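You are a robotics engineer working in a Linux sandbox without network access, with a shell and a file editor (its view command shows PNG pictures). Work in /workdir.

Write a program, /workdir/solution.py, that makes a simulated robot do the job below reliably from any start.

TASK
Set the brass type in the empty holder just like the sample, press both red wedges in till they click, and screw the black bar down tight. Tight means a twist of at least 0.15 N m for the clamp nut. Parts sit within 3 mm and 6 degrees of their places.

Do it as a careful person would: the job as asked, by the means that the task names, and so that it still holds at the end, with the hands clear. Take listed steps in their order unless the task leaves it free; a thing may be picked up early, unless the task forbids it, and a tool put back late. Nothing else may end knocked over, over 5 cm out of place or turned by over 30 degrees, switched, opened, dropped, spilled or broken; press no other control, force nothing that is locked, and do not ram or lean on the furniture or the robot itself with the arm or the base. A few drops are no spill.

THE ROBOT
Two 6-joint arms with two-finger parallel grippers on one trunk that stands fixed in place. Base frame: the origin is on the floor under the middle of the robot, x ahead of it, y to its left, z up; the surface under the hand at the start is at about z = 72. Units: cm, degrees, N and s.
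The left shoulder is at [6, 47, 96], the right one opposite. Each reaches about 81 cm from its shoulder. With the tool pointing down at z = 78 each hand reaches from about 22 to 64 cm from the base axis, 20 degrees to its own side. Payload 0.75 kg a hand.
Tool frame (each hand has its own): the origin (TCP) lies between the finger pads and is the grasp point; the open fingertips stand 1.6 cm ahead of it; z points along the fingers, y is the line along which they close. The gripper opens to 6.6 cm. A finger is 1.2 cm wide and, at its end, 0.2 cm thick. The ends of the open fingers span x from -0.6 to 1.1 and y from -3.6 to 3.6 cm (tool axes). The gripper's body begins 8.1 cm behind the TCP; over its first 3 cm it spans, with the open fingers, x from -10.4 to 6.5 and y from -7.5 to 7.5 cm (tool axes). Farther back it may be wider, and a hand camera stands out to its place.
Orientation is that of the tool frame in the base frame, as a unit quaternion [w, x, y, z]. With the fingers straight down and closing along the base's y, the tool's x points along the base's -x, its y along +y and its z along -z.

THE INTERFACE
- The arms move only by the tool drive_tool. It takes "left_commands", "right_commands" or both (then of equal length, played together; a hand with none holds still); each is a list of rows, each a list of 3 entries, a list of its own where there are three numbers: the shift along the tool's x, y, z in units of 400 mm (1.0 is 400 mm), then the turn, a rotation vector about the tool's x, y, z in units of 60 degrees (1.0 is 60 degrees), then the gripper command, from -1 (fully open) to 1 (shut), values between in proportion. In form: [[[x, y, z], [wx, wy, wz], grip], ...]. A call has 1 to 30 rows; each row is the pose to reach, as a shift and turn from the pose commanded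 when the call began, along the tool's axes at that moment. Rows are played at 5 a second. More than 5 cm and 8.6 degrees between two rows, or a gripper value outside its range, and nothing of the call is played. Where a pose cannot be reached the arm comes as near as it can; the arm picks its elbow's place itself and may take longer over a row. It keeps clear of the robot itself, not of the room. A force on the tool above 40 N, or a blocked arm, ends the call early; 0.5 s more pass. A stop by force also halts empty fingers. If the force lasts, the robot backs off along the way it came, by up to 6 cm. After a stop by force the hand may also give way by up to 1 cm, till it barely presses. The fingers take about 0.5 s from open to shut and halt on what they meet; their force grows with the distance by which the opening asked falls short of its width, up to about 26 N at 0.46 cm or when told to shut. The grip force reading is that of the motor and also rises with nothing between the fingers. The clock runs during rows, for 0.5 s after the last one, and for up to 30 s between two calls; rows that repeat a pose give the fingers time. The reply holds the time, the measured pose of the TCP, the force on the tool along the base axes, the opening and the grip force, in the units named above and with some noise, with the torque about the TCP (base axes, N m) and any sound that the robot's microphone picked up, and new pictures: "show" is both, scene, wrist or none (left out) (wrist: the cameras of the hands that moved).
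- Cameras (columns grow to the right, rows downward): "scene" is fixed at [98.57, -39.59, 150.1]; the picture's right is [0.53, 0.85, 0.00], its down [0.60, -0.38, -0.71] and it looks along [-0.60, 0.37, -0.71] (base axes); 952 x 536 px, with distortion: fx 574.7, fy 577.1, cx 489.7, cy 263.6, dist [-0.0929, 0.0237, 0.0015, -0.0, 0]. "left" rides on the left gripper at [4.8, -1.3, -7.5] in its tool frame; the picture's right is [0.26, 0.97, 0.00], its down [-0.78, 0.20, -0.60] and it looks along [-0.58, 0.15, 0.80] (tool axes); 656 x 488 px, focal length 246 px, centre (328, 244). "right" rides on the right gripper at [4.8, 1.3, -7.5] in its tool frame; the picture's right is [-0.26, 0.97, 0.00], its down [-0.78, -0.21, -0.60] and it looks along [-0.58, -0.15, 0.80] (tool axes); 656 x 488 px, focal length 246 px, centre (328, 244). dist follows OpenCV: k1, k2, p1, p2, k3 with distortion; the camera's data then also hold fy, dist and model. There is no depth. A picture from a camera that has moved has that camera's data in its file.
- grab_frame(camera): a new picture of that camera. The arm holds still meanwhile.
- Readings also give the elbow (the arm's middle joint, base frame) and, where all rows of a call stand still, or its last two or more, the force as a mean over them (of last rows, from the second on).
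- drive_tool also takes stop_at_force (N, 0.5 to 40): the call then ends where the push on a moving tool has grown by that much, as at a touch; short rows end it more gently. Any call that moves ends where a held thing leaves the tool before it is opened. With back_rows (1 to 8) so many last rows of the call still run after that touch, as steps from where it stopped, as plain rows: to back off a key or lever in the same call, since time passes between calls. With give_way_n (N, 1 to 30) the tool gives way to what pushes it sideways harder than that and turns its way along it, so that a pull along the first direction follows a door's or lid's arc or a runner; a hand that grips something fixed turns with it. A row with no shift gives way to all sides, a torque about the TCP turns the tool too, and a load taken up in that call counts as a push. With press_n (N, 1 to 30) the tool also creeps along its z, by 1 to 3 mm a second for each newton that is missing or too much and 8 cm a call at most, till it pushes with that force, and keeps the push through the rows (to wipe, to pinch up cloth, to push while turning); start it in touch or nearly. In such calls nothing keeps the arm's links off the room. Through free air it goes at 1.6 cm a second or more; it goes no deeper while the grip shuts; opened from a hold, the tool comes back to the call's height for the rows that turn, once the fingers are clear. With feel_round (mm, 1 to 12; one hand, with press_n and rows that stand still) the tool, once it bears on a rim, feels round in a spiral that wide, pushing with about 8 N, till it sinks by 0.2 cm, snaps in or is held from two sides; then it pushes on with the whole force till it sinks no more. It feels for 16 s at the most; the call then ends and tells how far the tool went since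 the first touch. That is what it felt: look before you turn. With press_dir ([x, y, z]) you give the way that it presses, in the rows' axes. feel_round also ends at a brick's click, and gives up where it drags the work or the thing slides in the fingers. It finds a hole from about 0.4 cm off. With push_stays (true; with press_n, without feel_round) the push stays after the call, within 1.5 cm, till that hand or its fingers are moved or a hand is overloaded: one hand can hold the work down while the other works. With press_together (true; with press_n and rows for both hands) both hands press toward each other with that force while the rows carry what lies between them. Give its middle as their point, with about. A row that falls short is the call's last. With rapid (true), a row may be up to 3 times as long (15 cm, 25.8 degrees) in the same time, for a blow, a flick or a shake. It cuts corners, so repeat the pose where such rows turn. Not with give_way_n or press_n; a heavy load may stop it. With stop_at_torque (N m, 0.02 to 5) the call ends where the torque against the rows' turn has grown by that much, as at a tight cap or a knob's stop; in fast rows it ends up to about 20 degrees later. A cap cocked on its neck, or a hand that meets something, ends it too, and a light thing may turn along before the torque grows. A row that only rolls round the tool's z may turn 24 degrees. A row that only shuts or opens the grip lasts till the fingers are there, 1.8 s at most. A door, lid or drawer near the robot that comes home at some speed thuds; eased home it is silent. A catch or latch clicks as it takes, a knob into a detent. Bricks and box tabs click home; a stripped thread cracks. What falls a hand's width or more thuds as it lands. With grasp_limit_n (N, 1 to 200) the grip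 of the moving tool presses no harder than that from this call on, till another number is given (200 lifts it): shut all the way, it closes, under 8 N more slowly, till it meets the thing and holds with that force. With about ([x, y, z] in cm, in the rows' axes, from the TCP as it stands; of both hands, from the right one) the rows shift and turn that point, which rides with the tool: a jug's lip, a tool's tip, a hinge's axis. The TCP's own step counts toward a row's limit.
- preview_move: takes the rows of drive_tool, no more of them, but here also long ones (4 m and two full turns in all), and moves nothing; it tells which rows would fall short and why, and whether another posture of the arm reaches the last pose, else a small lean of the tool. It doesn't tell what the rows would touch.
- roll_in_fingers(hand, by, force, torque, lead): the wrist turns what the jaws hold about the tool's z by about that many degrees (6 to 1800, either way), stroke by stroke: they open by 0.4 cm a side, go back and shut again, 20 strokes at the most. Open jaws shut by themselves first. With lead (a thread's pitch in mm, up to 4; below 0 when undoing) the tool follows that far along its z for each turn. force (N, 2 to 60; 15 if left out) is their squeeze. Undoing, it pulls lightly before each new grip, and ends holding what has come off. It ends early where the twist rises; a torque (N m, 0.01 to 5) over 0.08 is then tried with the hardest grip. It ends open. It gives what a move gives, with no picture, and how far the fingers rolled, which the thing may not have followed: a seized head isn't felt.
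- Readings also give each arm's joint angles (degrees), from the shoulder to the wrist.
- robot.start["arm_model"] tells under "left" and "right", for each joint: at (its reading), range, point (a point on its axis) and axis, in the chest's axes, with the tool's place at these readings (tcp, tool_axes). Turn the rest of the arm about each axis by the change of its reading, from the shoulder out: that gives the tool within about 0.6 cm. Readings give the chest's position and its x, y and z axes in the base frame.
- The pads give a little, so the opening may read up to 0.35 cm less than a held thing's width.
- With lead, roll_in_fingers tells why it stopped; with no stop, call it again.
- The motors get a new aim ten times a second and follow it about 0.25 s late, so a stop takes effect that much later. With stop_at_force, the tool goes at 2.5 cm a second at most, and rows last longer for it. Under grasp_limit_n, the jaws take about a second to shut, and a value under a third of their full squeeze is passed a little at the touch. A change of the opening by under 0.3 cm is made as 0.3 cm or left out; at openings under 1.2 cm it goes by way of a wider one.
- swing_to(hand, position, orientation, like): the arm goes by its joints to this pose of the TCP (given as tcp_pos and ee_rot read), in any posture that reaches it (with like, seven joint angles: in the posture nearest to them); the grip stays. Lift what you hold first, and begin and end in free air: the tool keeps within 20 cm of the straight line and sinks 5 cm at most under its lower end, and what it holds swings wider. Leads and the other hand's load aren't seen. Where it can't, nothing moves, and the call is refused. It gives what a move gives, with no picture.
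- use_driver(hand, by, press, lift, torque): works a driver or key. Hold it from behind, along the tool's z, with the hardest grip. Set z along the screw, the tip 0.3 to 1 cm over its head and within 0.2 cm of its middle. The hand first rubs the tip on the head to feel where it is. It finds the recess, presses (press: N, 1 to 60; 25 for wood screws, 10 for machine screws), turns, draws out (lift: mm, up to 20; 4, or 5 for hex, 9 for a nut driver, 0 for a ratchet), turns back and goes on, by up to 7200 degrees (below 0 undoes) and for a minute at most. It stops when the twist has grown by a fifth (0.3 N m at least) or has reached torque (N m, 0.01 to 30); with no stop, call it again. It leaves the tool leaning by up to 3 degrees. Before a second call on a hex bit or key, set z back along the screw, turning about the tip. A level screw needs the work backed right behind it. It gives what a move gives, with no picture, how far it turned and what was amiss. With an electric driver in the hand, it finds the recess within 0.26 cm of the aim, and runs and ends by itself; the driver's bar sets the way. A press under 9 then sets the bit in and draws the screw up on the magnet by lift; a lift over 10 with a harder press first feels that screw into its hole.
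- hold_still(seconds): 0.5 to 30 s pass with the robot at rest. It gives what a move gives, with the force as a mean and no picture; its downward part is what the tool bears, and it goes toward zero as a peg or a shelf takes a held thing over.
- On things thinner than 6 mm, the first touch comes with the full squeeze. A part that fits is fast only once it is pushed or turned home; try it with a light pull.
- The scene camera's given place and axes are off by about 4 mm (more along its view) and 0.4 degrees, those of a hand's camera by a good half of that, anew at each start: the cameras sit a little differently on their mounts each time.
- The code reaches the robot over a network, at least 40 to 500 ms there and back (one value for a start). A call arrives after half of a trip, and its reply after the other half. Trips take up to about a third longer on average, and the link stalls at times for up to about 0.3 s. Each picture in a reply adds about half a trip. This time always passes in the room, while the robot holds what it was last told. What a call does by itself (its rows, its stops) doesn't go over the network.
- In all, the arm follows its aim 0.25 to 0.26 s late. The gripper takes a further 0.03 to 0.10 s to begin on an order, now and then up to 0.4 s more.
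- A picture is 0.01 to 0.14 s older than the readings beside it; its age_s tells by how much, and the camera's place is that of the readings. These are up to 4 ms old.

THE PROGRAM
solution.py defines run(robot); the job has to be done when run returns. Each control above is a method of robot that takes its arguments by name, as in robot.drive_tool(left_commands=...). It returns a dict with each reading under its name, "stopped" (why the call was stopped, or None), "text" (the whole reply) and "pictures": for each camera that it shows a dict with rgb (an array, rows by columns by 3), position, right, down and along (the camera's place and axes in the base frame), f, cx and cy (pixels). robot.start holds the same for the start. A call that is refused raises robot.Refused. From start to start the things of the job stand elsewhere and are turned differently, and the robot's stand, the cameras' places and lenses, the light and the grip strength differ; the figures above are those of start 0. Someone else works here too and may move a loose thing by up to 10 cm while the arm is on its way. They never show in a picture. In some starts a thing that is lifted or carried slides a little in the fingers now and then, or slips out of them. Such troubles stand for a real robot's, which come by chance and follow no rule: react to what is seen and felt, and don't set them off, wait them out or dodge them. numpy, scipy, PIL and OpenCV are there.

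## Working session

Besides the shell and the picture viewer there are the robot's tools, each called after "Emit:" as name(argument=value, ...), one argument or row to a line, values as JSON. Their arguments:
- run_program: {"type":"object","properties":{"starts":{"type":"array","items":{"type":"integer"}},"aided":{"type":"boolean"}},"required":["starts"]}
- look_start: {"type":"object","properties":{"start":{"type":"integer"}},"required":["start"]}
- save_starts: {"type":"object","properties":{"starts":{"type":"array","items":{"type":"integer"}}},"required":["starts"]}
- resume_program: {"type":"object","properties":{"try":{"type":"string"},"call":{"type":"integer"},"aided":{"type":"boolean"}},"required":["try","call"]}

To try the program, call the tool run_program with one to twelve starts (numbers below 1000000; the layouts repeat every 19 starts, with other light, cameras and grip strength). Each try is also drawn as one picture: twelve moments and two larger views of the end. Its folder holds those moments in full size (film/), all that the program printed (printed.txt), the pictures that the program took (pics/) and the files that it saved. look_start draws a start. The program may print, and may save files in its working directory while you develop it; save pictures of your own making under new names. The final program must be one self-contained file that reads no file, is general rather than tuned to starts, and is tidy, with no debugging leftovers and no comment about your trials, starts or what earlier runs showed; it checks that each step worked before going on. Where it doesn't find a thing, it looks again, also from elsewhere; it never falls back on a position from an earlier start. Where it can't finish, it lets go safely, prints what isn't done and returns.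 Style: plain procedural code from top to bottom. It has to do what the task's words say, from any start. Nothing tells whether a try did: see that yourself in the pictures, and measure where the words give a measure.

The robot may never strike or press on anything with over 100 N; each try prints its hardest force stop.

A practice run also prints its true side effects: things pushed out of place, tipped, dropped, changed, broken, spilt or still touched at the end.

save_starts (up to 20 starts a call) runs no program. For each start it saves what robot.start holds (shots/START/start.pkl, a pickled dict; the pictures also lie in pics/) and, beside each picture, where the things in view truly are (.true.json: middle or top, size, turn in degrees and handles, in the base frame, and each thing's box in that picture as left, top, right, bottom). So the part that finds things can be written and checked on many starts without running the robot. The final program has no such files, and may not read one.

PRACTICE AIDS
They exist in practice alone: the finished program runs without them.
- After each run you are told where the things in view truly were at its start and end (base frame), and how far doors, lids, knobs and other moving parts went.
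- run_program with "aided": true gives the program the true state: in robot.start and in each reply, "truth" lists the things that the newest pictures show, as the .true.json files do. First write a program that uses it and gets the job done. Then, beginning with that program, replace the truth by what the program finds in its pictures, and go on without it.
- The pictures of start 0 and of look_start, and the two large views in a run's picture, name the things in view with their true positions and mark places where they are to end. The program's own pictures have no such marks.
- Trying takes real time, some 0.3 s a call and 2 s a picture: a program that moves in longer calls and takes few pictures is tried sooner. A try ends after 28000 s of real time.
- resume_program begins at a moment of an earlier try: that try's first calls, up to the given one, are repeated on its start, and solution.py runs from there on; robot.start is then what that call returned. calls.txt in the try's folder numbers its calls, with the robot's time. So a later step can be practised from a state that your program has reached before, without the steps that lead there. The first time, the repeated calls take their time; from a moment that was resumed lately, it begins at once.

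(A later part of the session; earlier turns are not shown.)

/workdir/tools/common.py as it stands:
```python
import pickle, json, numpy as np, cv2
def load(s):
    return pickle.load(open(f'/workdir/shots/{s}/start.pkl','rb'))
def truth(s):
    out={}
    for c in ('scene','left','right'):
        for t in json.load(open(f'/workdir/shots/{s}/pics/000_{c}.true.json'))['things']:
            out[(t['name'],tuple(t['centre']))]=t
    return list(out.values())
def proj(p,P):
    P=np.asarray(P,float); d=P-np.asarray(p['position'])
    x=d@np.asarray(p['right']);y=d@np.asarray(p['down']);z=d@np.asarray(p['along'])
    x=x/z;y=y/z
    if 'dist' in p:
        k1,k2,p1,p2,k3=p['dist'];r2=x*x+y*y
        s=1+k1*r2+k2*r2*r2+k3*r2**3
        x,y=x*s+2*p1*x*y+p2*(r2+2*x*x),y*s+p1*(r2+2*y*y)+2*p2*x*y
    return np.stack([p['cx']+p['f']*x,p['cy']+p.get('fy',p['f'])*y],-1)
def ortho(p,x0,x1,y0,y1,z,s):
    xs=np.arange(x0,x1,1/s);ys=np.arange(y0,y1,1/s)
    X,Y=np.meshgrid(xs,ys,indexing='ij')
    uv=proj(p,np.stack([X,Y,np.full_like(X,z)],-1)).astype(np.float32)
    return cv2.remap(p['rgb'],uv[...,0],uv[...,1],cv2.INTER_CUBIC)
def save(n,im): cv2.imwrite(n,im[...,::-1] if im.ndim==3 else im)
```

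View /workdir/v/o0.png

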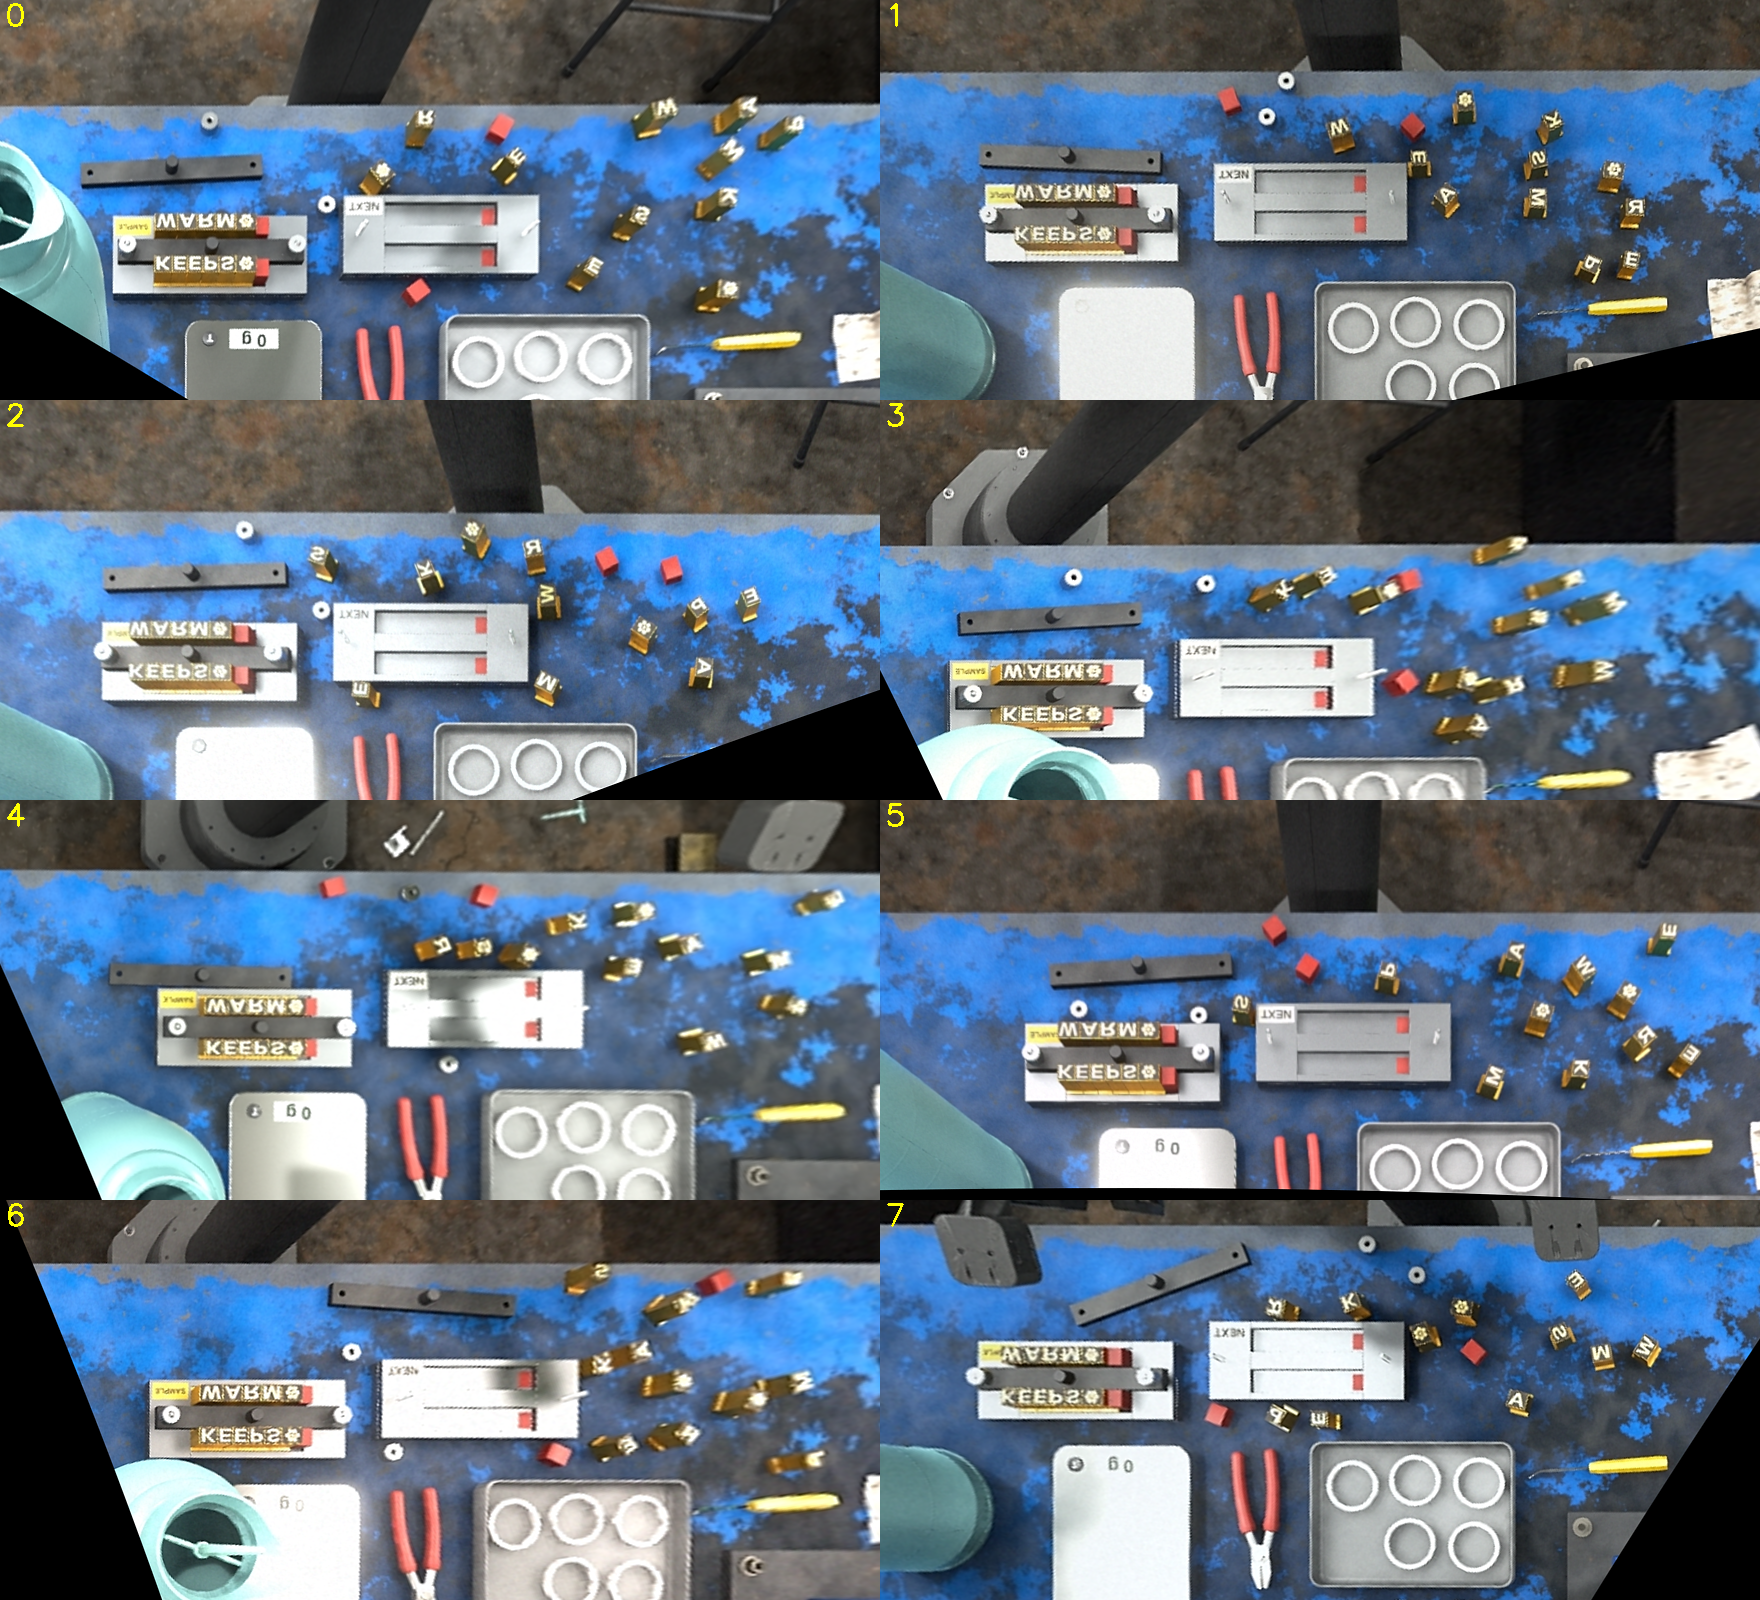

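View /workdir/v/o8.png

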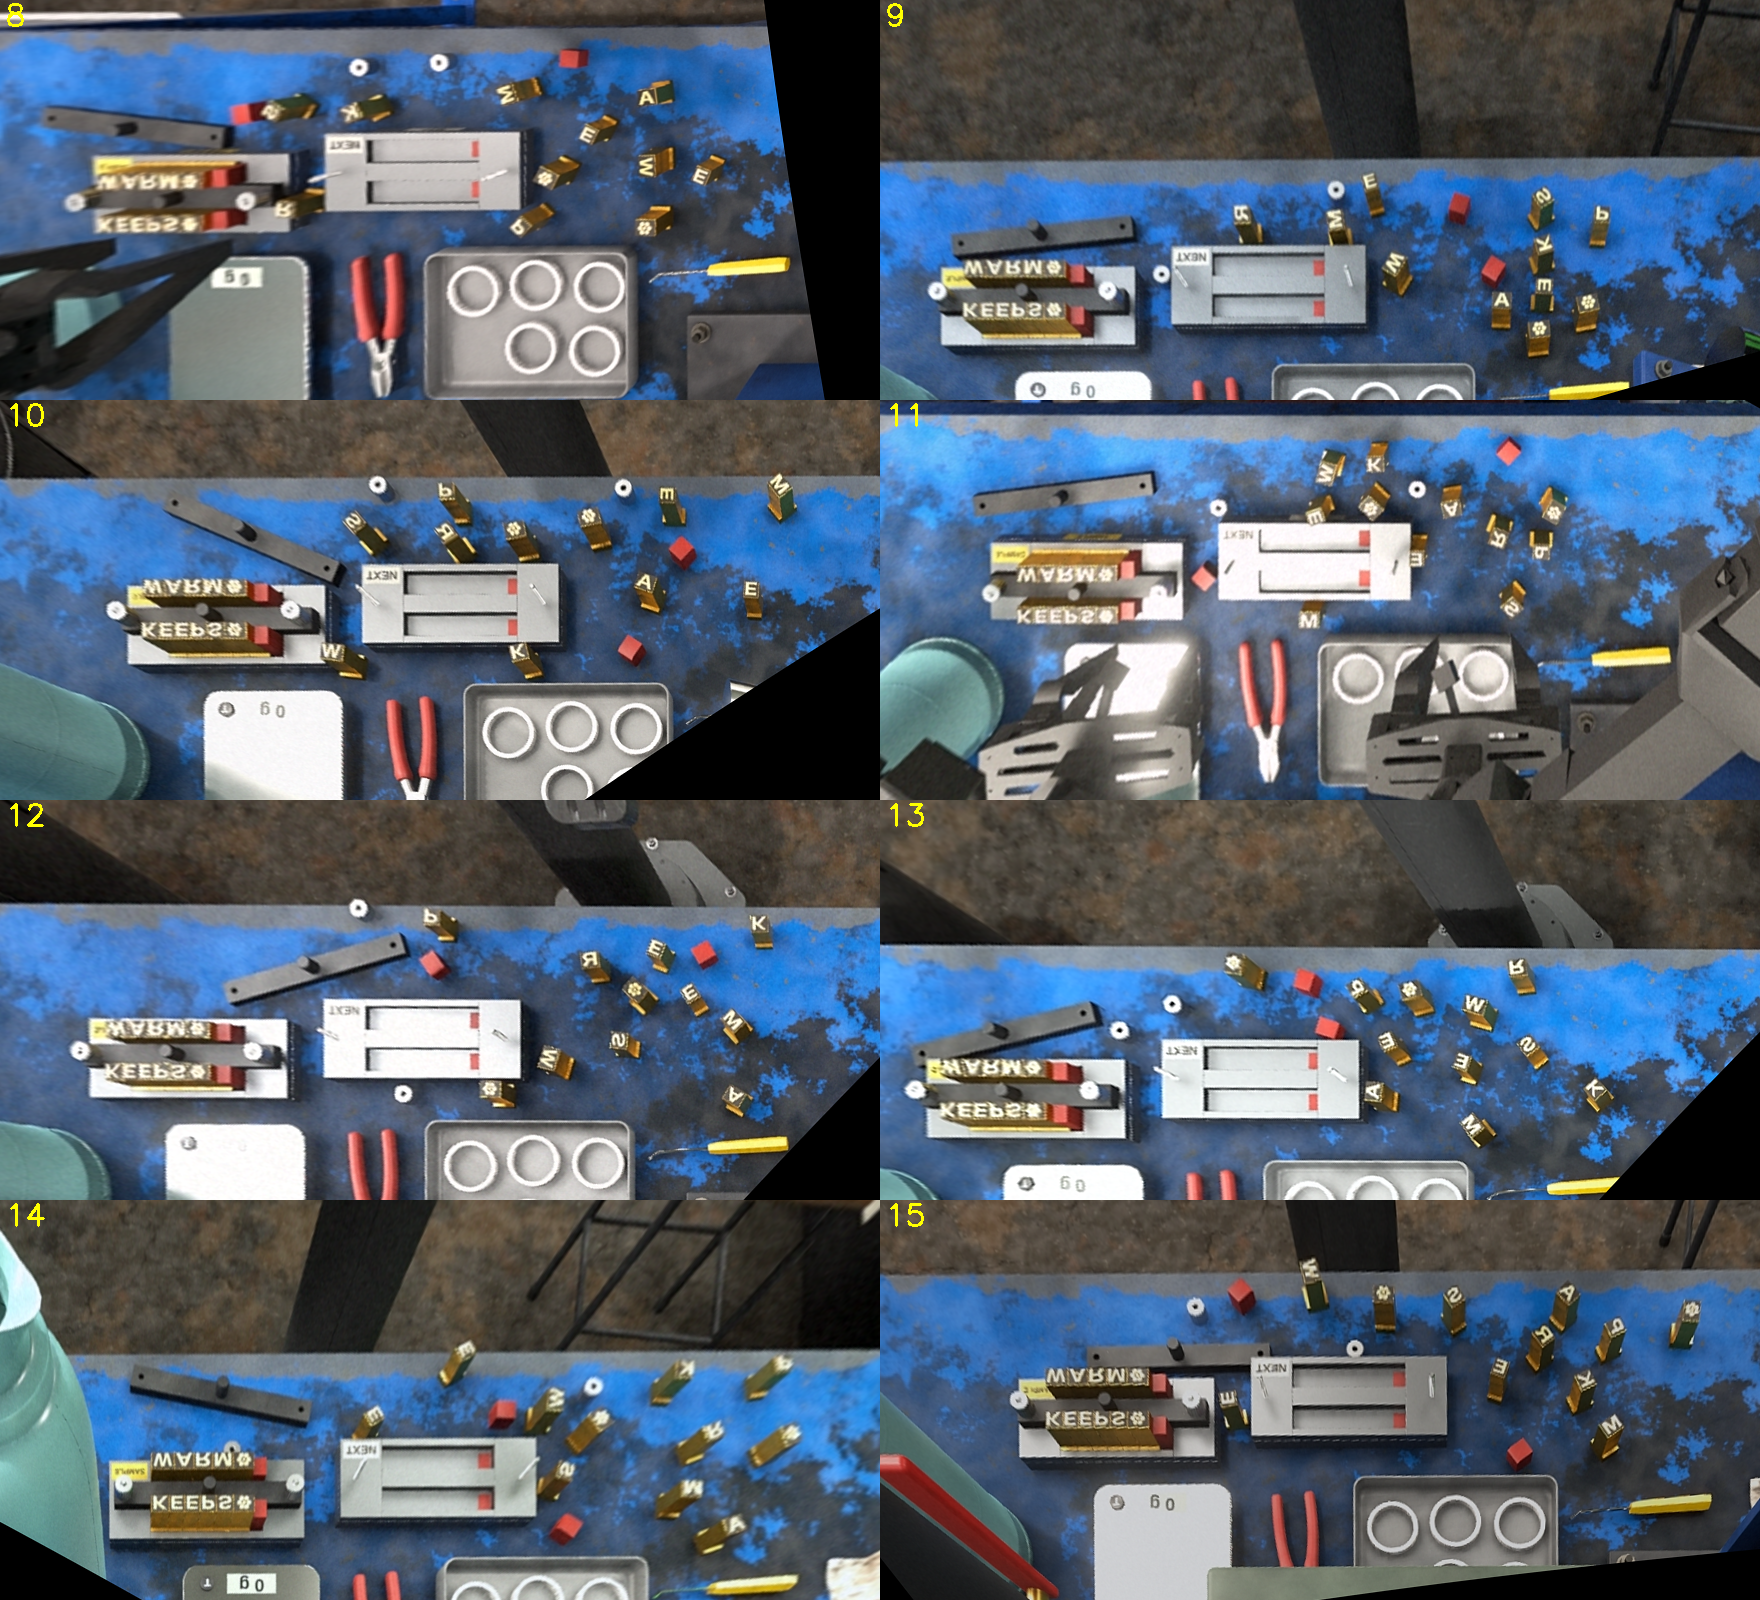

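View /workdir/v/o16.png

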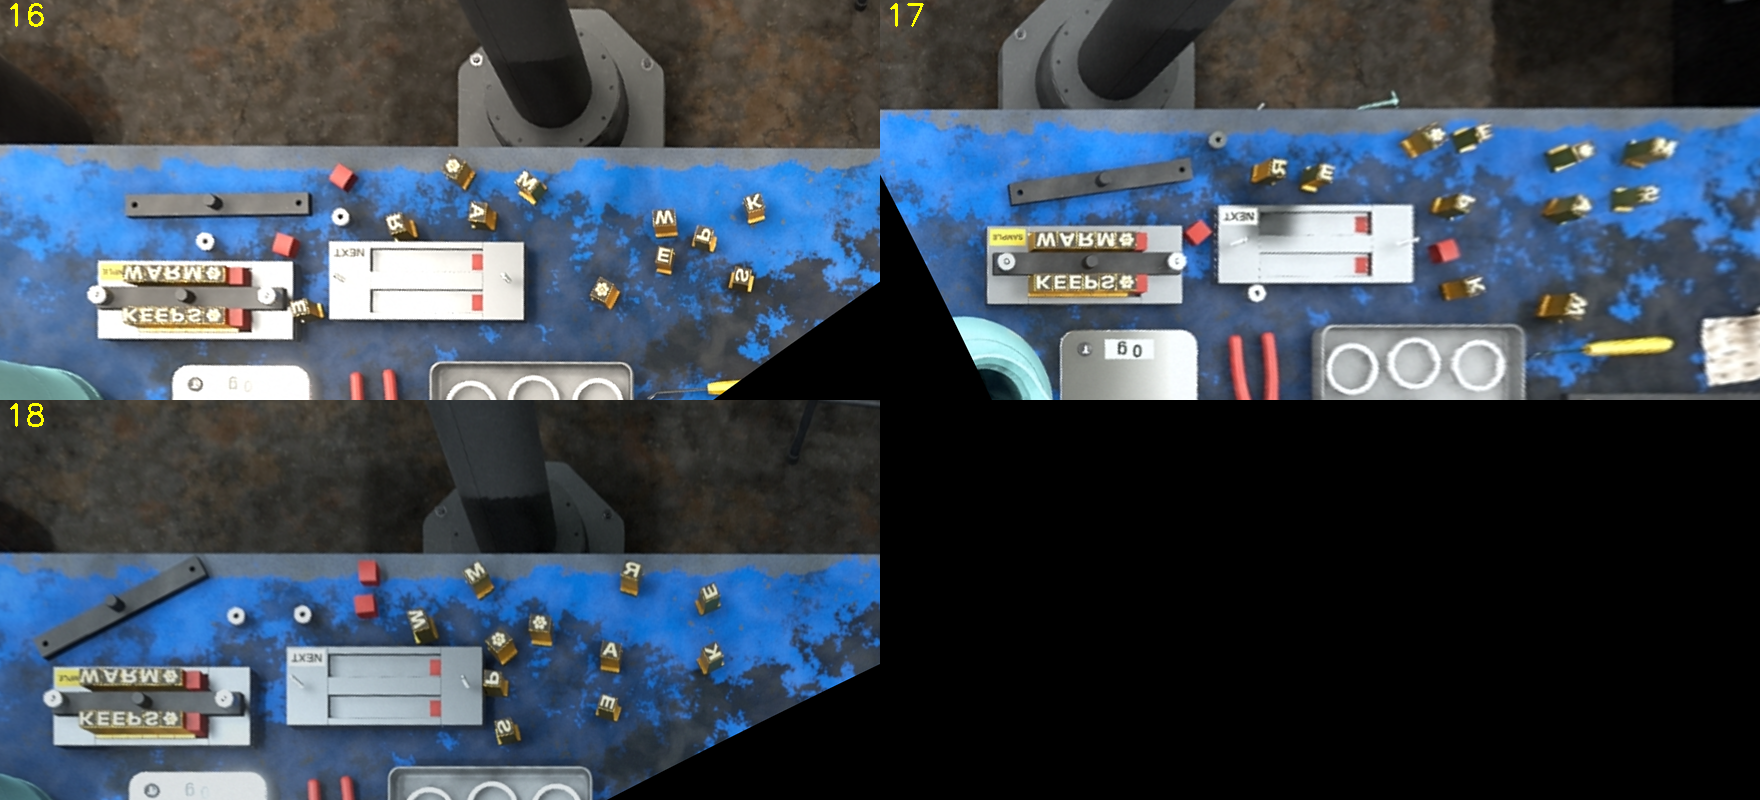

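```bash
cd /workdir; cat > tools/b.py <<'E'
import sys; sys.path.insert(0,'tools')
from common import *
for s in range(19):
    T=truth(s)
    print(s,len(T),' | '.join(f"{t['name'].replace('letter ','').replace(' type','').replace('clamp ','').replace('red ','')} {t['centre'][0]:.0f},{t['centre'][1]:.0f} y{t['yaw']:.0f}"+(f" t{t['tilt']}" if t['tilt'] else '') for t in T))
print(set((t['name'],tuple(t['size']),tuple(t['foot_top_z']),t['tilt']) for s in range(19) for t in truth(s)))
E
python3 tools/b.py
cat > tools/lib0.py <<'E'
import numpy as np, pickle, time
from scipy.spatial.transform import Rotation as Rot
def pose(r,h):
    q=r[h+'_ee_rot']; return np.array(r[h+'_tcp_pos'],float), Rot.from_quat([q[1],q[2],q[3],q[0]]).as_matrix()
DOWN=np.diag([-1.,1,-1])
def rz(a): return Rot.from_euler('z',a,degrees=True).as_matrix()
def ry(a): return Rot.from_euler('y',a,degrees=True).as_matrix()
def rx(a): return Rot.from_euler('x',a,degrees=True).as_matrix()
class S: pass
S.cmd={}; S.grip={'left':-1,'right':-1}; S.log=[]
def init(robot):
    S.robot=robot; S.r=robot.start
    for h in ('left','right'): S.cmd[h]=pose(robot.start,h)
def go(h,p,R,grip=None,step=3.0,show='none',hold=0,astep=8.0,**kw):
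    p=np.array(p,float)
    p0,R0=S.cmd[h]
    if grip is not None: S.grip[h]=grip
    dp=R0.T@(p-p0); w=Rot.from_matrix(R0.T@R).as_rotvec(degrees=True)
    n=max(1,int(np.ceil(max(np.linalg.norm(dp)/step,np.linalg.norm(w)/astep))))
    if n+hold>30:
        go(h,(p+p0)/2,R0@Rot.from_rotvec(w/2,degrees=True).as_matrix(),None,step,astep=astep)
        return go(h,p,R,None,step,show,hold,astep,**kw)
    rows=[[list(dp*min(i,n)/n/40),list(w*min(i,n)/n/60),S.grip[h]] for i in range(1,n+hold+1)]
    r=S.robot.drive_tool(**{h+'_commands':rows},show=show,**kw)
    S.cmd[h]=(p,R); S.r=r
    pm,Rm=pose(r,h)
    print(h,'cmd',p.round(2),'err',(pm-p).round(2),Rot.from_matrix(Rm@R.T).as_rotvec(degrees=True).round(1),'F',r[h+'_ft_force'],'w',r[h+'_width'],r['stopped'])
    if show!='none': S.log.append(r)
    return r
def dump():
    pickle.dump(S.log,open('log.pkl','wb'))
E
cat tools/lib0.py > solution.py; cat >> solution.py <<'E'
def run(robot):
    init(robot)
    print(robot.start.keys()); print(robot.start.get('truth'))
    h='right'
    for p,R in [([46,-29,86],DOWN),([46,-29,80],DOWN),([50,-22,80],DOWN),([50,-22,80],rz(-90)@DOWN),([50,-22,80],rz(90)@DOWN),([50,-35,80],rz(90)@DOWN),([50,0,86],DOWN),([50,0,79],DOWN),([50,6,79],DOWN),([50,-8,79],DOWN),([42,-34,79],DOWN),([38,6,78],DOWN),([38,-3,79],DOWN)]:
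        r=go(h,p,R,show='both',hold=2)
    print(r['text'])
    dump()
E
```

```text
0 16 k 49,33 y175 | e 44,8 y-46 | e 57,17 y-118 | p 40,41 y-3 | s 51,22 y-107 | flower 60,33 y-96 | w 38,25 y-77 | a 38,35 y-175 | r 39,-4 y-93 | m 43,33 y43 | flower 46,-9 y-139 | bar 44,-34 y-87 | wedge 59,-4 y127 t90 | nut 48,-15 y118 | wedge 39,7 y-28 t90 | nut 38,-30 y-86
1 16 k 38,29 y27 | e 55,39 y-100 | e 43,13 y-177 | p 56,34 y156 | s 43,27 y11 | flower 44,36 y82 | w 39,3 y-70 | a 47,16 y137 | r 49,39 y88 | m 48,27 y-2 | flower 36,18 y4 | bar 42,-31 y-92 | wedge 34,-11 y21 t90 | nut 32,-4 y33 | wedge 38,12 y44 t90 | nut 36,-6 y23
2 16 k 44,-1 y20 | e 59,-9 y-6 | e 48,38 y112 | p 49,32 y126 | s 43,-14 y73 | flower 51,25 y57 | w 47,14 y-177 | a 56,32 y-6 | r 42,12 y102 | m 58,13 y-116 | flower 40,4 y-26 | bar 44,-31 y-88 | wedge 42,21 y-152 t90 | nut 38,-24 y167 | wedge 43,29 y18 t90 | nut 48,-15 y-86
3 16 k 47,-6 y-32 | e 46,-1 y123 | e 46,29 y-161 | p 42,22 y-179 | s 51,25 y175 | flower 58,16 y-18 | w 57,32 y178 | a 64,17 y-30 | r 59,22 y-71 | m 49,34 y38 | flower 47,6 y-66 | bar 50,-33 y-87 | wedge 58,11 y41 t90 | nut 46,-14 y94 | wedge 45,11 y-165 t90 | nut 45,-31 y-20
4 16 k 37,14 y9 | e 42,21 y78 | e 34,45 y37 | p 47,41 y-25 | s 40,3 y-171 | flower 35,22 y-86 | w 51,31 y-77 | a 40,28 y111 | r 40,-2 y24 | m 41,39 y108 | flower 41,8 y-30 | bar 44,-31 y-91 | wedge 32,-14 y104 t90 | nut 54,0 y132 | wedge 33,4 y160 t90 | nut 33,-5 y75
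5 16 k 56,32 y176 | e 55,45 y53 | e 40,42 y-5 | p 44,8 y-13 | s 48,-10 y-10 | flower 47,38 y58 | w 44,32 y37 | a 42,24 y164 | r 52,40 y130 | m 57,21 y159 | flower 49,27 y73 | bar 43,-23 y-86 | wedge 38,-6 y-143 t90 | nut 49,-15 y91 | wedge 43,-2 y148 t90 | nut 48,-30 y43
6 16 k 44,18 y1 | e 53,21 y123 | e 33,40 y-4 | p 55,43 y-161 | s 33,17 y-97 | flower 46,27 y174 | w 36,28 y-47 | a 42,22 y-163 | r 52,28 y50 | m 46,42 y-166 | flower 48,36 y159 | bar 35,-2 y-94 | wedge 33,34 y120 t90 | nut 54,-6 y-12 | wedge 54,14 y-115 t90 | nut 42,-11 y58
7 16 k 36,5 y-68 | e 50,1 y0 | e 33,32 y131 | p 50,-4 y61 | s 39,30 y23 | flower 36,18 y80 | w 41,41 y149 | a 48,25 y75 | r 36,-4 y-12 | m 42,35 y-80 | flower 40,14 y18 | bar 33,-20 y-69 | wedge 41,19 y48 t90 | nut 32,12 y-110 | wedge 49,-12 y159 t90 | nut 28,6 y-162
8 16 k 35,-8 y114 | e 43,34 y-112 | e 38,21 y-117 | p 49,12 y-133 | s 35,-18 y145 | flower 43,15 y63 | w 42,28 y1 | a 33,28 y97 | r 46,-16 y-95 | m 33,11 y-161 | flower 49,27 y-91 | bar 37,-38 y83 | wedge 29,17 y-95 t90 | nut 29,0 y-80 | wedge 35,-24 y9 t90 | nut 30,-10 y-108
9 16 k 54,28 y17 | e 59,28 y177 | e 46,7 y-73 | p 50,35 y-93 | s 48,28 y-148 | flower 61,33 y101 | w 56,10 y-31 | a 61,23 y87 | r 50,-9 y-177 | m 51,3 y-172 | flower 64,27 y-83 | bar 50,-35 y-84 | wedge 47,18 y161 t90 | nut 45,2 y-143 | wedge 55,22 y-32 t90 | nut 56,-20 y-153
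10 16 k 54,12 y-77 | e 47,40 y-94 | e 36,30 y178 | p 35,3 y-87 | s 39,-8 y-138 | flower 40,12 y101 | w 54,-10 y83 | a 46,27 y71 | r 40,3 y35 | m 34,43 y39 | flower 38,20 y103 | bar 38,-22 y-114 | wedge 53,24 y-34 t90 | nut 32,-7 y-118 | wedge 40,31 y137 t90 | nut 33,24 y38
11 16 k 30,7 y-87 | e 36,-0 y-160 | e 41,12 y90 | p 40,27 y177 | s 47,24 y41 | flower 36,29 y149 | w 31,1 y166 | a 35,16 y-80 | r 39,22 y-21 | m 49,-1 y88 | flower 35,6 y45 | bar 35,-33 y-83 | wedge 29,23 y-43 t90 | nut 34,12 y35 | wedge 45,-15 y-133 t90 | nut 36,-13 y-23
12 16 k 39,40 y-88 | e 42,28 y-113 | e 47,32 y-58 | p 38,1 y-92 | s 53,24 y174 | flower 59,8 y89 | w 55,15 y-16 | a 60,38 y-120 | r 43,20 y97 | m 51,37 y42 | flower 47,26 y49 | bar 43,-15 y-74 | wedge 43,-0 y34 t90 | nut 59,-4 y-82 | wedge 42,33 y120 t90 | nut 36,-9 y-3
13 16 k 59,35 y-138 | e 54,10 y115 | e 56,19 y72 | p 47,6 y31 | s 54,27 y127 | flower 47,13 y105 | w 49,21 y74 | a 60,8 y174 | r 45,26 y-83 | m 64,20 y38 | flower 44,-8 y169 | bar 52,-38 y-76 | wedge 45,-1 y162 t90 | nut 48,-17 y101 | wedge 51,2 y72 t90 | nut 51,-24 y-134
14 16 k 46,28 y86 | e 51,-9 y-147 | e 43,2 y-151 | p 45,40 y-83 | s 58,14 y-16 | flower 54,41 y21 | w 49,12 y176 | a 64,34 y109 | r 53,31 y-69 | m 60,29 y-92 | flower 52,18 y-144 | bar 46,-28 y-102 | wedge 63,16 y-123 t90 | nut 46,19 y22 | wedge 49,8 y86 t90 | nut 53,-26 y144
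15 16 k 47,33 y25 | e 49,-10 y9 | e 46,22 y71 | p 41,36 y26 | s 37,17 y122 | flower 39,45 y175 | w 34,-0 y15 | a 37,31 y44 | r 42,28 y37 | m 52,36 y124 | flower 37,8 y-93 | bar 42,-17 y91 | wedge 54,25 y-54 t90 | nut 41,5 y-13 | wedge 34,-9 y133 t90 | nut 36,-15 y-83
16 16 k 48,39 y-73 | e 61,-16 y-166 | e 55,28 y-100 | p 52,33 y-15 | s 57,38 y-11 | flower 59,21 y153 | w 50,28 y-84 | a 50,6 y-6 | r 51,-4 y-164 | m 46,12 y54 | flower 44,3 y150 | bar 48,-28 y-89 | wedge 53,-19 y-17 t90 | nut 52,-29 y-107 | wedge 44,-12 y-34 t90 | nut 49,-12 y-153
17 16 k 58,17 y-160 | e 44,-1 y-104 | e 39,19 y-71 | p 48,16 y159 | s 47,39 y87 | flower 42,31 y-69 | w 60,30 y161 | a 48,30 y-30 | r 44,-6 y172 | m 41,40 y73 | flower 40,13 y38 | bar 44,-27 y-82 | wedge 51,-15 y-49 t90 | nut 39,-13 y-151 | wedge 53,16 y-163 t90 | nut 58,-8 y168
18 16 k 54,34 y26 | e 60,22 y163 | e 47,34 y24 | p 57,8 y-5 | s 63,9 y13 | flower 50,13 y-96 | w 50,-2 y-163 | a 54,22 y80 | r 44,24 y72 | m 44,6 y127 | flower 52,8 y-48 | bar 47,-39 y117 | wedge 47,-9 y-84 t90 | nut 48,-16 y-54 | wedge 43,-8 y1 t90 | nut 49,-24 y-37
{('flower type', (2.5, 2.8, 3.3), (72.0, 75.3), 0), ('letter s type', (2.0, 2.8, 3.3), (72.0, 75.3), 0), ('clamp nut', (2.2, 2.2, 1.3), (72.0, 73.3), 0), ('letter r type', (2.2, 2.8, 3.3), (72.0, 75.3), 0), ('letter w type', (2.7, 2.8, 3.3), (72.0, 75.3), 0), ('letter a type', (2.3, 2.8, 3.3), (72.0, 75.3), 0), ('letter k type', (2.1, 2.8, 3.3), (72.0, 75.3), 0), ('red wedge', (1.6, 2.1, 2.4), (72.0, 73.6), 90), ('letter e type', (1.8, 2.8, 3.3), (72.0, 75.3), 0), ('letter m type', (2.4, 2.8, 3.3), (72.0, 75.3), 0), ('clamp bar', (22.8, 2.7, 2.4), (72.0, 74.4), 0), ('letter p type', (1.9, 2.8, 3.3), (72.0, 75.3), 0)}
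```

Emit:
run_program(
  starts=[0],
  aided=true,
)

```text
start 0: the program ran to its end; ended at 33 s after 13 calls; force stops 0; side effects: none; picture: runs/003_start0/film.png
truly, at the start (base frame, cm): letter k type middle [48.8, 33.0, 73.6], turned 175.0 degrees; letter e type middle [43.9, 7.5, 73.6], turned -46.0 degrees; letter e type middle [57.2, 16.9, 73.6], turned -118.0 degrees; letter p type middle [40.0, 40.9, 73.6], turned -3.0 degrees; letter s type middle [50.9, 22.5, 73.6], turned -107.0 degrees; flower type middle [59.9, 33.1, 73.6], turned -96.0 degrees; letter w type middle [38.1, 25.3, 73.6], turned -77.0 degrees; letter a type middle [37.9, 35.3, 73.6], turned -175.0 degrees; letter r type middle [39.3, -3.6, 73.6], turned -93.0 degrees; letter m type middle [43.2, 33.4, 73.6], turned 43.0 degrees; flower type middle [45.6, -8.7, 73.6], turned -139.0 degrees; clamp bar middle [43.8, -34.2, 73.2], turned -87.0 degrees; red wedge middle [59.2, -3.5, 72.8], turned 127.0 degrees; clamp nut middle [48.4, -14.9, 72.7], turned 118.0 degrees; red wedge middle [38.9, 6.7, 72.8], turned -28.0 degrees; clamp nut middle [38.0, -29.5, 72.7], turned -86.0 degrees
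truly, at the end (base frame, cm): letter k type middle [48.8, 33.0, 73.6], turned 175.0 degrees; letter e type middle [43.9, 7.5, 73.6], turned -46.0 degrees; letter e type middle [57.2, 16.9, 73.6], turned -118.0 degrees; letter p type middle [40.0, 40.9, 73.6], turned -3.0 degrees; letter s type middle [50.9, 22.5, 73.6], turned -107.0 degrees; flower type middle [59.9, 33.1, 73.6], turned -96.0 degrees; letter w type middle [38.1, 25.3, 73.6], turned -77.0 degrees; letter a type middle [37.9, 35.3, 73.6], turned -175.0 degrees; letter r type middle [39.3, -3.6, 73.6], turned -93.0 degrees; letter m type middle [43.2, 33.4, 73.6], turned 43.0 degrees; flower type middle [45.6, -8.7, 73.6], turned -139.0 degrees; clamp bar middle [43.8, -34.2, 73.2], turned -87.0 degrees; red wedge middle [59.2, -3.5, 72.8], turned 127.0 degrees; clamp nut middle [48.4, -14.9, 72.7], turned 118.0 degrees; red wedge middle [38.9, 6.7, 72.8], turned -28.0 degrees; clamp nut middle [38.0, -29.5, 72.7], turned -86.0 degrees
3]}, {'name': 'red wedge', 'centre': [38.9, 6.7, 72.8], 'size': [1.6, 2.1, 2.4], 'yaw': -28.0, 'tilt': 90, 'foot_top_z': [72.0, 73.6]}, {'name': 'clamp nut', 'centre': [38.0, -29.5, 72.7], 'size': [2.2, 2.2, 1.3], 'yaw': -86.0, 'tilt': 0, 'foot_top_z': [72.0, 73.3]}]
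right cmd [ 46. -29.  86.] err [0.13 0.38 0.33] [ 1.1 -0.5 -0.1] F [-0.3, 1.1, 1.5] w 6.59 None
right cmd [ 46. -29.  80.] err [0.21 0.4  0.4 ] [ 1.1 -0.5 -0.1] F [0.0, -0.3, 0.7] w 6.59 None
right cmd [ 50. -22.  80.] err [-0.32  0.23  0.02] [0.8 0.3 0.2] F [-2.2, -2.0, 1.2] w 6.59 None
right cmd [ 50. -22.  80.] err [-0.27  0.24  0.11] [0.6 0.6 0.6] F [-2.6, -1.9, 0.2] w 6.59 None
right cmd [ 50. -22.  80.] err [-0.19  0.28  0.13] [ 0.6  0.6 -0.3] F [-3.1, -1.5, 0.9] w 6.59 None
right cmd [ 50. -35.  80.] err [-0.14  0.29 -0.95] [ 0.9  1.1 -0.1] F [2.6, 0.4, -1.0] w 6.59 None
right cmd [50.  0. 86.] err [-0.29 -6.43 -1.17] [-0.1  0.8 17. ] F [-1.7, -1.1, 0.0] w 6.59 None
right cmd [50.  0. 79.] err [-0.38 -6.56 -0.87] [ 0.2  0.2 16.8] F [-2.7, -4.4, 0.1] w 6.59 None
right cmd [50.  6. 79.] err [ -0.46 -11.08  -0.55] [ 0.7 -0.3 16.7] F [-2.2, -1.4, 0.6] w 6.59 None
right cmd [50. -8. 79.] err [  3.12 -10.58  -2.18] [ 0.2  0.9 16.2] F [3.5, 2.9, -2.4] w 6.59 None
right cmd [ 42. -34.  79.] err [ 8.96 12.7  -0.69] [ 4.5 -3.2 27.1] F [-2.2, -1.0, -0.2] w 6.59 stopped in row 7 (right hand): the arm was blocked (hand on something outside); the commanded pose is now the measured one
right cmd [38.  6. 78.] err [-6.06  3.6   1.48] [ 4.1 -4.2 27. ] F [0.5, 0.1, 1.4] w 6.59 None
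right cmd [38. -3. 79.] err [-2.51  3.97 -0.84] [ 2.7 -2.9 26.4] F [2.0, 5.1, -0.3] w 6.59 None
clock: 33.0
left_tcp_pos: [40.56, 30.02, 104.12]
left_ee_rot: [-0.011, 0.001, 1.0, 0.004]
left_ft_force: [-0.2, 0.7, -0.4]
left_mean force: [-0.04, -0.19, -0.15]
left_wrist_torque: [-0.01, 0.0, 0.03]
left_width: 6.59
left_grasp_force: 0.0
left_joint angles: [26.1, 5.9, 0.0, 86.3, 0.1, 89.2, 25.9]
left_elbow: [14.12, 42.98, 125.17]
right_tcp_pos: [35.49, 0.97, 78.16]
right_ee_rot: [0.025, -0.228, 0.973, 0.023]
right_ft_force: [2.0, 5.1, -0.3]
right_mean force: [2.31, 3.55, -1.46]
right_wrist_torque: [-0.04, 0.01, -0.04]
right_width: 6.59
right_grasp_force: 0.0
right_joint angles: [58.5, 52.0, 0.0, 60.9, -0.2, 63.3, 32.1]
right_elbow: [20.31, -23.7, 109.8]
right joints allow a turn about the tool's z of: [140.0, -200.0]
chest position: [-0.0, 0.01, 96.02]
chest axes: [[1.0, 0.0, 0.0], [0.0, 1.0, 0.0], [0.0, 0.0, 1.0]]
stops so far: 1
```

```bash
cd /workdir/runs/003_start0; ls . pics | head -80; cat calls.txt | cut -c1-300; python3 -c "
import pickle
L=pickle.load(open('log.pkl','rb'))
for i in (5,6,7,8,9,10): print(L[i]['text']); print()
print(L[6].keys())
"; head -c 1500 printed.txt
```

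```text
.:
calls.txt
film
film.png
log.pkl
pics
printed.txt
solution.py

pics:
000_left.json
000_left.png
000_right.json
000_right.png
000_scene.json
000_scene.png
001_right.json
001_right.png
001_scene.json
001_scene.png
002_right.json
002_right.png
002_scene.json
002_scene.png
003_right.json
003_right.png
003_scene.json
003_scene.png
004_right.json
004_right.png
004_scene.json
004_scene.png
005_right.json
005_right.png
005_scene.json
005_scene.png
006_right.json
006_right.png
006_scene.json
006_scene.png
007_right.json
007_right.png
007_scene.json
007_scene.png
008_right.json
008_right.png
008_scene.json
008_scene.png
009_right.json
009_right.png
009_scene.json
009_scene.png
010_right.json
010_right.png
010_scene.json
010_scene.png
011_right.json
011_right.png
011_scene.json
011_scene.png
012_right.json
012_right.png
012_scene.json
012_scene.png
013_right.json
013_right.png
013_scene.json
013_scene.png
1 3.2 s drive_tool
2 4.8 s drive_tool
3 6.5 s drive_tool
4 10.0 s drive_tool
5 15.8 s drive_tool
6 17.9 s drive_tool
7 20.7 s drive_tool
8 22.5 s drive_tool
9 23.4 s drive_tool
10 25.6 s drive_tool
11 27.6 s drive_tool
12 31.0 s drive_tool
13 33.0 s drive_tool
clock: 17.9
left_tcp_pos: [40.55, 30.03, 104.13]
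left_ee_rot: [-0.01, 0.001, 1.0, 0.004]
left_ft_force: [0.3, 0.6, -0.1]
left_mean force: [-0.17, 0.1, 0.02]
left_wrist_torque: [0.01, 0.01, 0.0]
left_width: 6.59
left_grasp_force: 0.1
left_joint angles: [26.1, 5.9, 0.0, 86.3, 0.1, 89.2, 25.9]
left_elbow: [14.12, 42.98, 125.17]
right_tcp_pos: [49.86, -34.71, 79.05]
right_ee_rot: [-0.001, -0.707, 0.708, 0.012]
right_ft_force: [2.6, 0.4, -1.0]
right_mean force: [2.98, 0.6, -1.01]
right_wrist_torque: [-0.02, 0.03, -0.01]
right_width: 6.59
right_grasp_force: 0.0
right_joint angles: [15.2, 34.8, 0.0, 92.6, 1.3, 53.4, -75.6]
right_elbow: [27.21, -41.21, 117.2]
right joints allow a turn about the tool's z of: [250.0, -100.0]
chest position: [-0.0, 0.01, 96.02]
chest axes: [[1.0, 0.0, 0.0], [0.0, 1.0, 0.0], [0.0, 0.0, 1.0]]

clock: 20.7
left_tcp_pos: [40.55, 30.03, 104.13]
left_ee_rot: [-0.01, 0.001, 1.0, 0.004]
left_ft_force: [-0.8, 0.6, 0.5]
left_wrist_torque: [-0.01, -0.04, -0.02]
left_width: 6.59
left_grasp_force: 0.0
left_joint angles: [26.1, 5.9, 0.0, 86.3, 0.1, 89.2, 25.9]
left_elbow: [14.12, 42.98, 125.17]
right_tcp_pos: [49.71, -6.43, 84.83]
right_ee_rot: [-0.007, -0.148, 0.989, -0.001]
right_ft_force: [-1.7, -1.1, 0.0]
right_wrist_torque: [-0.01, 0.02, 0.05]
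right_width: 6.59
right_grasp_force: 0.0
right_joint angles: [42.8, 68.4, 0.0, 15.3, 0.3, 97.1, 25.8]
right_elbow: [28.11, -26.6, 101.49]
right hand out of reach, approached as far as the arm can: row 10 (row 10: joint 2 at its end (1 is at the shoulder); short by 0.7 cm and 2.0 degrees)
right joints allow a turn about the tool's z of: [140.0, -200.0]
chest position: [-0.0, 0.01, 96.02]
chest axes: [[1.0, 0.0, 0.0], [0.0, 1.0, 0.0], [0.0, 0.0, 1.0]]

clock: 22.5
left_tcp_pos: [40.56, 30.03, 104.13]
left_ee_rot: [-0.01, 0.001, 1.0, 0.004]
left_ft_force: [0.2, 1.1, 0.5]
left_mean force: [-0.37, 0.08, -0.25]
left_wrist_torque: [-0.02, -0.02, 0.01]
left_width: 6.59
left_grasp_force: 0.1
left_joint angles: [26.1, 5.9, 0.0, 86.3, 0.1, 89.2, 25.9]
left_elbow: [14.12, 42.98, 125.17]
right_tcp_pos: [49.62, -6.56, 78.13]
right_ee_rot: [-0.002, -0.146, 0.989, 0.002]
right_ft_force: [-2.7, -4.4, 0.1]
right_mean force: [-2.13, -1.93, 0.56]
right_wrist_torque: [-0.01, 0.0, 0.01]
right_width: 6.59
right_grasp_force: 0.1
right_joint angles: [42.7, 66.3, 0.0, 32.4, 0.3, 81.5, 25.9]
right_elbow: [27.91, -26.71, 102.61]
right joints allow a turn about the tool's z of: [150.0, -200.0]
chest position: [-0.0, 0.01, 96.02]
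chest axes: [[1.0, 0.0, 0.0], [0.0, 1.0, 0.0], [0.0, 0.0, 1.0]]

clock: 23.4
left_tcp_pos: [40.56, 30.03, 104.13]
left_ee_rot: [-0.01, 0.001, 1.0, 0.004]
left_ft_force: [-1.2, -0.5, -0.4]
left_wrist_torque: [-0.01, -0.02, 0.01]
left_width: 6.59
left_grasp_force: 0.1
left_joint angles: [26.1, 5.9, 0.0, 86.3, 0.1, 89.2, 25.9]
left_elbow: [14.12, 42.98, 125.17]
right_tcp_pos: [49.54, -5.08, 78.45]
right_ee_rot: [0.003, -0.145, 0.989, 0.006]
right_ft_force: [-2.2, -1.4, 0.6]
right_wrist_torque: [-0.02, 0.0, 0.03]
right_width: 6.59
right_grasp_force: 0.1
right_joint angles: [43.8, 70.7, 0.0, 22.9, 0.3, 85.7, 27.0]
right_elbow: [27.9, -26.01, 100.31]
right hand out of reach, approached as far as the arm can: row 1 (row 1: joint 2 at its end (1 is at the shoulder); short by 1.7 cm and 0.0 degrees)
right joints allow a turn about the tool's z of: [140.0, -200.0]
chest position: [-0.0, 0.01, 96.02]
chest axes: [[1.0, 0.0, 0.0], [0.0, 1.0, 0.0], [0.0, 0.0, 1.0]]

clock: 25.6
left_tcp_pos: [40.56, 30.03, 104.12]
left_ee_rot: [-0.01, 0.001, 1.0, 0.004]
left_ft_force: [-0.3, 0.3, -1.2]
left_mean force: [-0.1, 0.36, 0.51]
left_wrist_torque: [0.03, -0.01, -0.01]
left_width: 6.59
left_grasp_force: 0.0
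left_joint angles: [26.1, 5.9, 0.0, 86.3, 0.1, 89.2, 25.9]
left_elbow: [14.12, 42.98, 125.17]
right_tcp_pos: [53.12, -18.58, 76.82]
right_ee_rot: [-0.008, -0.141, 0.99, 0.002]
right_ft_force: [3.5, 2.9, -2.4]
right_mean force: [3.37, 2.39, -1.5]
right_wrist_torque: [-0.04, 0.01, -0.04]
right_width: 6.59
right_grasp_force: 0.1
right_joint angles: [30.9, 54.1, 0.0, 59.4, 0.6, 67.3, 14.4]
right_elbow: [29.79, -32.69, 108.8]
right joints allow a turn about the tool's z of: [160.0, -190.0]
chest position: [-0.0, 0.01, 96.02]
chest axes: [[1.0, 0.0, 0.0], [0.0, 1.0, 0.0], [0.0, 0.0, 1.0]]

clock: 27.6
left_tcp_pos: [40.57, 29.99, 104.12]
left_ee_rot: [-0.01, 0.002, 1.0, 0.004]
left_ft_force: [-0.5, 0.4, 0.2]
left_wrist_torque: [0.02, 0.01, 0.02]
left_width: 6.59
left_grasp_force: 0.2
left_joint angles: [26.1, 5.9, 0.0, 86.3, 0.1, 89.2, 25.9]
left_elbow: [14.12, 42.98, 125.17]
right_tcp_pos: [50.96, -21.3, 78.31]
right_ee_rot: [0.028, -0.234, 0.971, 0.039]
right_ft_force: [-2.2, -1.0, -0.2]
right_wrist_torque: [0.06, 0.02, 0.03]
right_width: 6.59
right_grasp_force: 0.1
right_joint angles: [28.4, 42.9, 0.0, 78.7, 4.4, 54.2, -1.2]
right_elbow: [27.8, -35.21, 113.91]
right joints allow a turn about the tool's z of: [170.0, -170.0]
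chest position: [0.01, -0.0, 96.02]
chest axes: [[1.0, -0.0005, 0.0], [0.0005, 1.0, -0.0001], [0.0, 0.0001, 1.0]]
stops so far: 1
stopped in row 7 (right hand): the arm was blocked (hand on something outside); the commanded pose is now the measured one

dict_keys(['stopped', 'text', 'clock', 'left_tcp_pos', 'left_ee_rot', 'left_ft_force', 'left_wrist_torque', 'left_width', 'left_grasp_force', 'left_joint angles', 'left_elbow', 'right_tcp_pos', 'right_ee_rot', 'right_ft_force', 'right_wrist_torque', 'right_width', 'right_grasp_force', 'right_joint angles', 'right_elbow', 'right hand out of reach, approached as far as the arm can', "right joints allow a turn about the tool's z of", 'chest position', 'chest axes', 'truth', 'pictures'])
dict_keys(['stopped', 'text', 'clock', 'left_tcp_pos', 'left_ee_rot', 'left_ft_force', 'left_wrist_torque', 'left_width', 'left_grasp_force', 'left_joint angles', 'left_elbow', 'right_tcp_pos', 'right_ee_rot', 'right_ft_force', 'right_wrist_torque', 'right_width', 'right_grasp_force', 'right_joint angles', 'right_elbow', 'chest position', 'chest axes', 'truth', 'pictures', 'arm_model'])
[{'name': 'letter k type', 'centre': [48.8, 33.0, 73.6], 'size': [2.1, 2.8, 3.3], 'yaw': 175.0, 'tilt': 0, 'foot_top_z': [72.0, 75.3]}, {'name': 'letter e type', 'centre': [43.9, 7.5, 73.6], 'size': [1.8, 2.8, 3.3], 'yaw': -46.0, 'tilt': 0, 'foot_top_z': [72.0, 75.3]}, {'name': 'letter e type', 'centre': [57.2, 16.9, 73.6], 'size': [1.8, 2.8, 3.3], 'yaw': -118.0, 'tilt': 0, 'foot_top_z': [72.0, 75.3]}, {'name': 'letter p type', 'centre': [40.0, 40.9, 73.6], 'size': [1.9, 2.8, 3.3], 'yaw': -3.0, 'tilt': 0, 'foot_top_z': [72.0, 75.3]}, {'name': 'letter s type', 'centre': [50.9, 22.5, 73.6], 'size': [2.0, 2.8, 3.3], 'yaw': -107.0, 'tilt': 0, 'foot_top_z': [72.0,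 75.3]}, {'name': 'flower type', 'centre': [59.9, 33.1, 73.6], 'size': [2.5, 2.8, 3.3], 'yaw': -96.0, 'tilt': 0, 'foot_top_z': [72.0, 75.3]}, {'name': 'letter w type', 'centre': [38.1, 25.3, 73.6], 'size': [2.7, 2.8, 3.3], 'yaw': -77.0, 'tilt': 0, 'foot_top_z': [72.0, 75.3]}, {'name': 'letter a type', 'centre': [37.9, 35.3, 73.6], 'size': [2.3, 2.8, 3.3], 'yaw': -175.0, 'tilt': 0, 'foot_top_z': [72.0, 75.3]}, {'name': 'letter r type', 'cen
```

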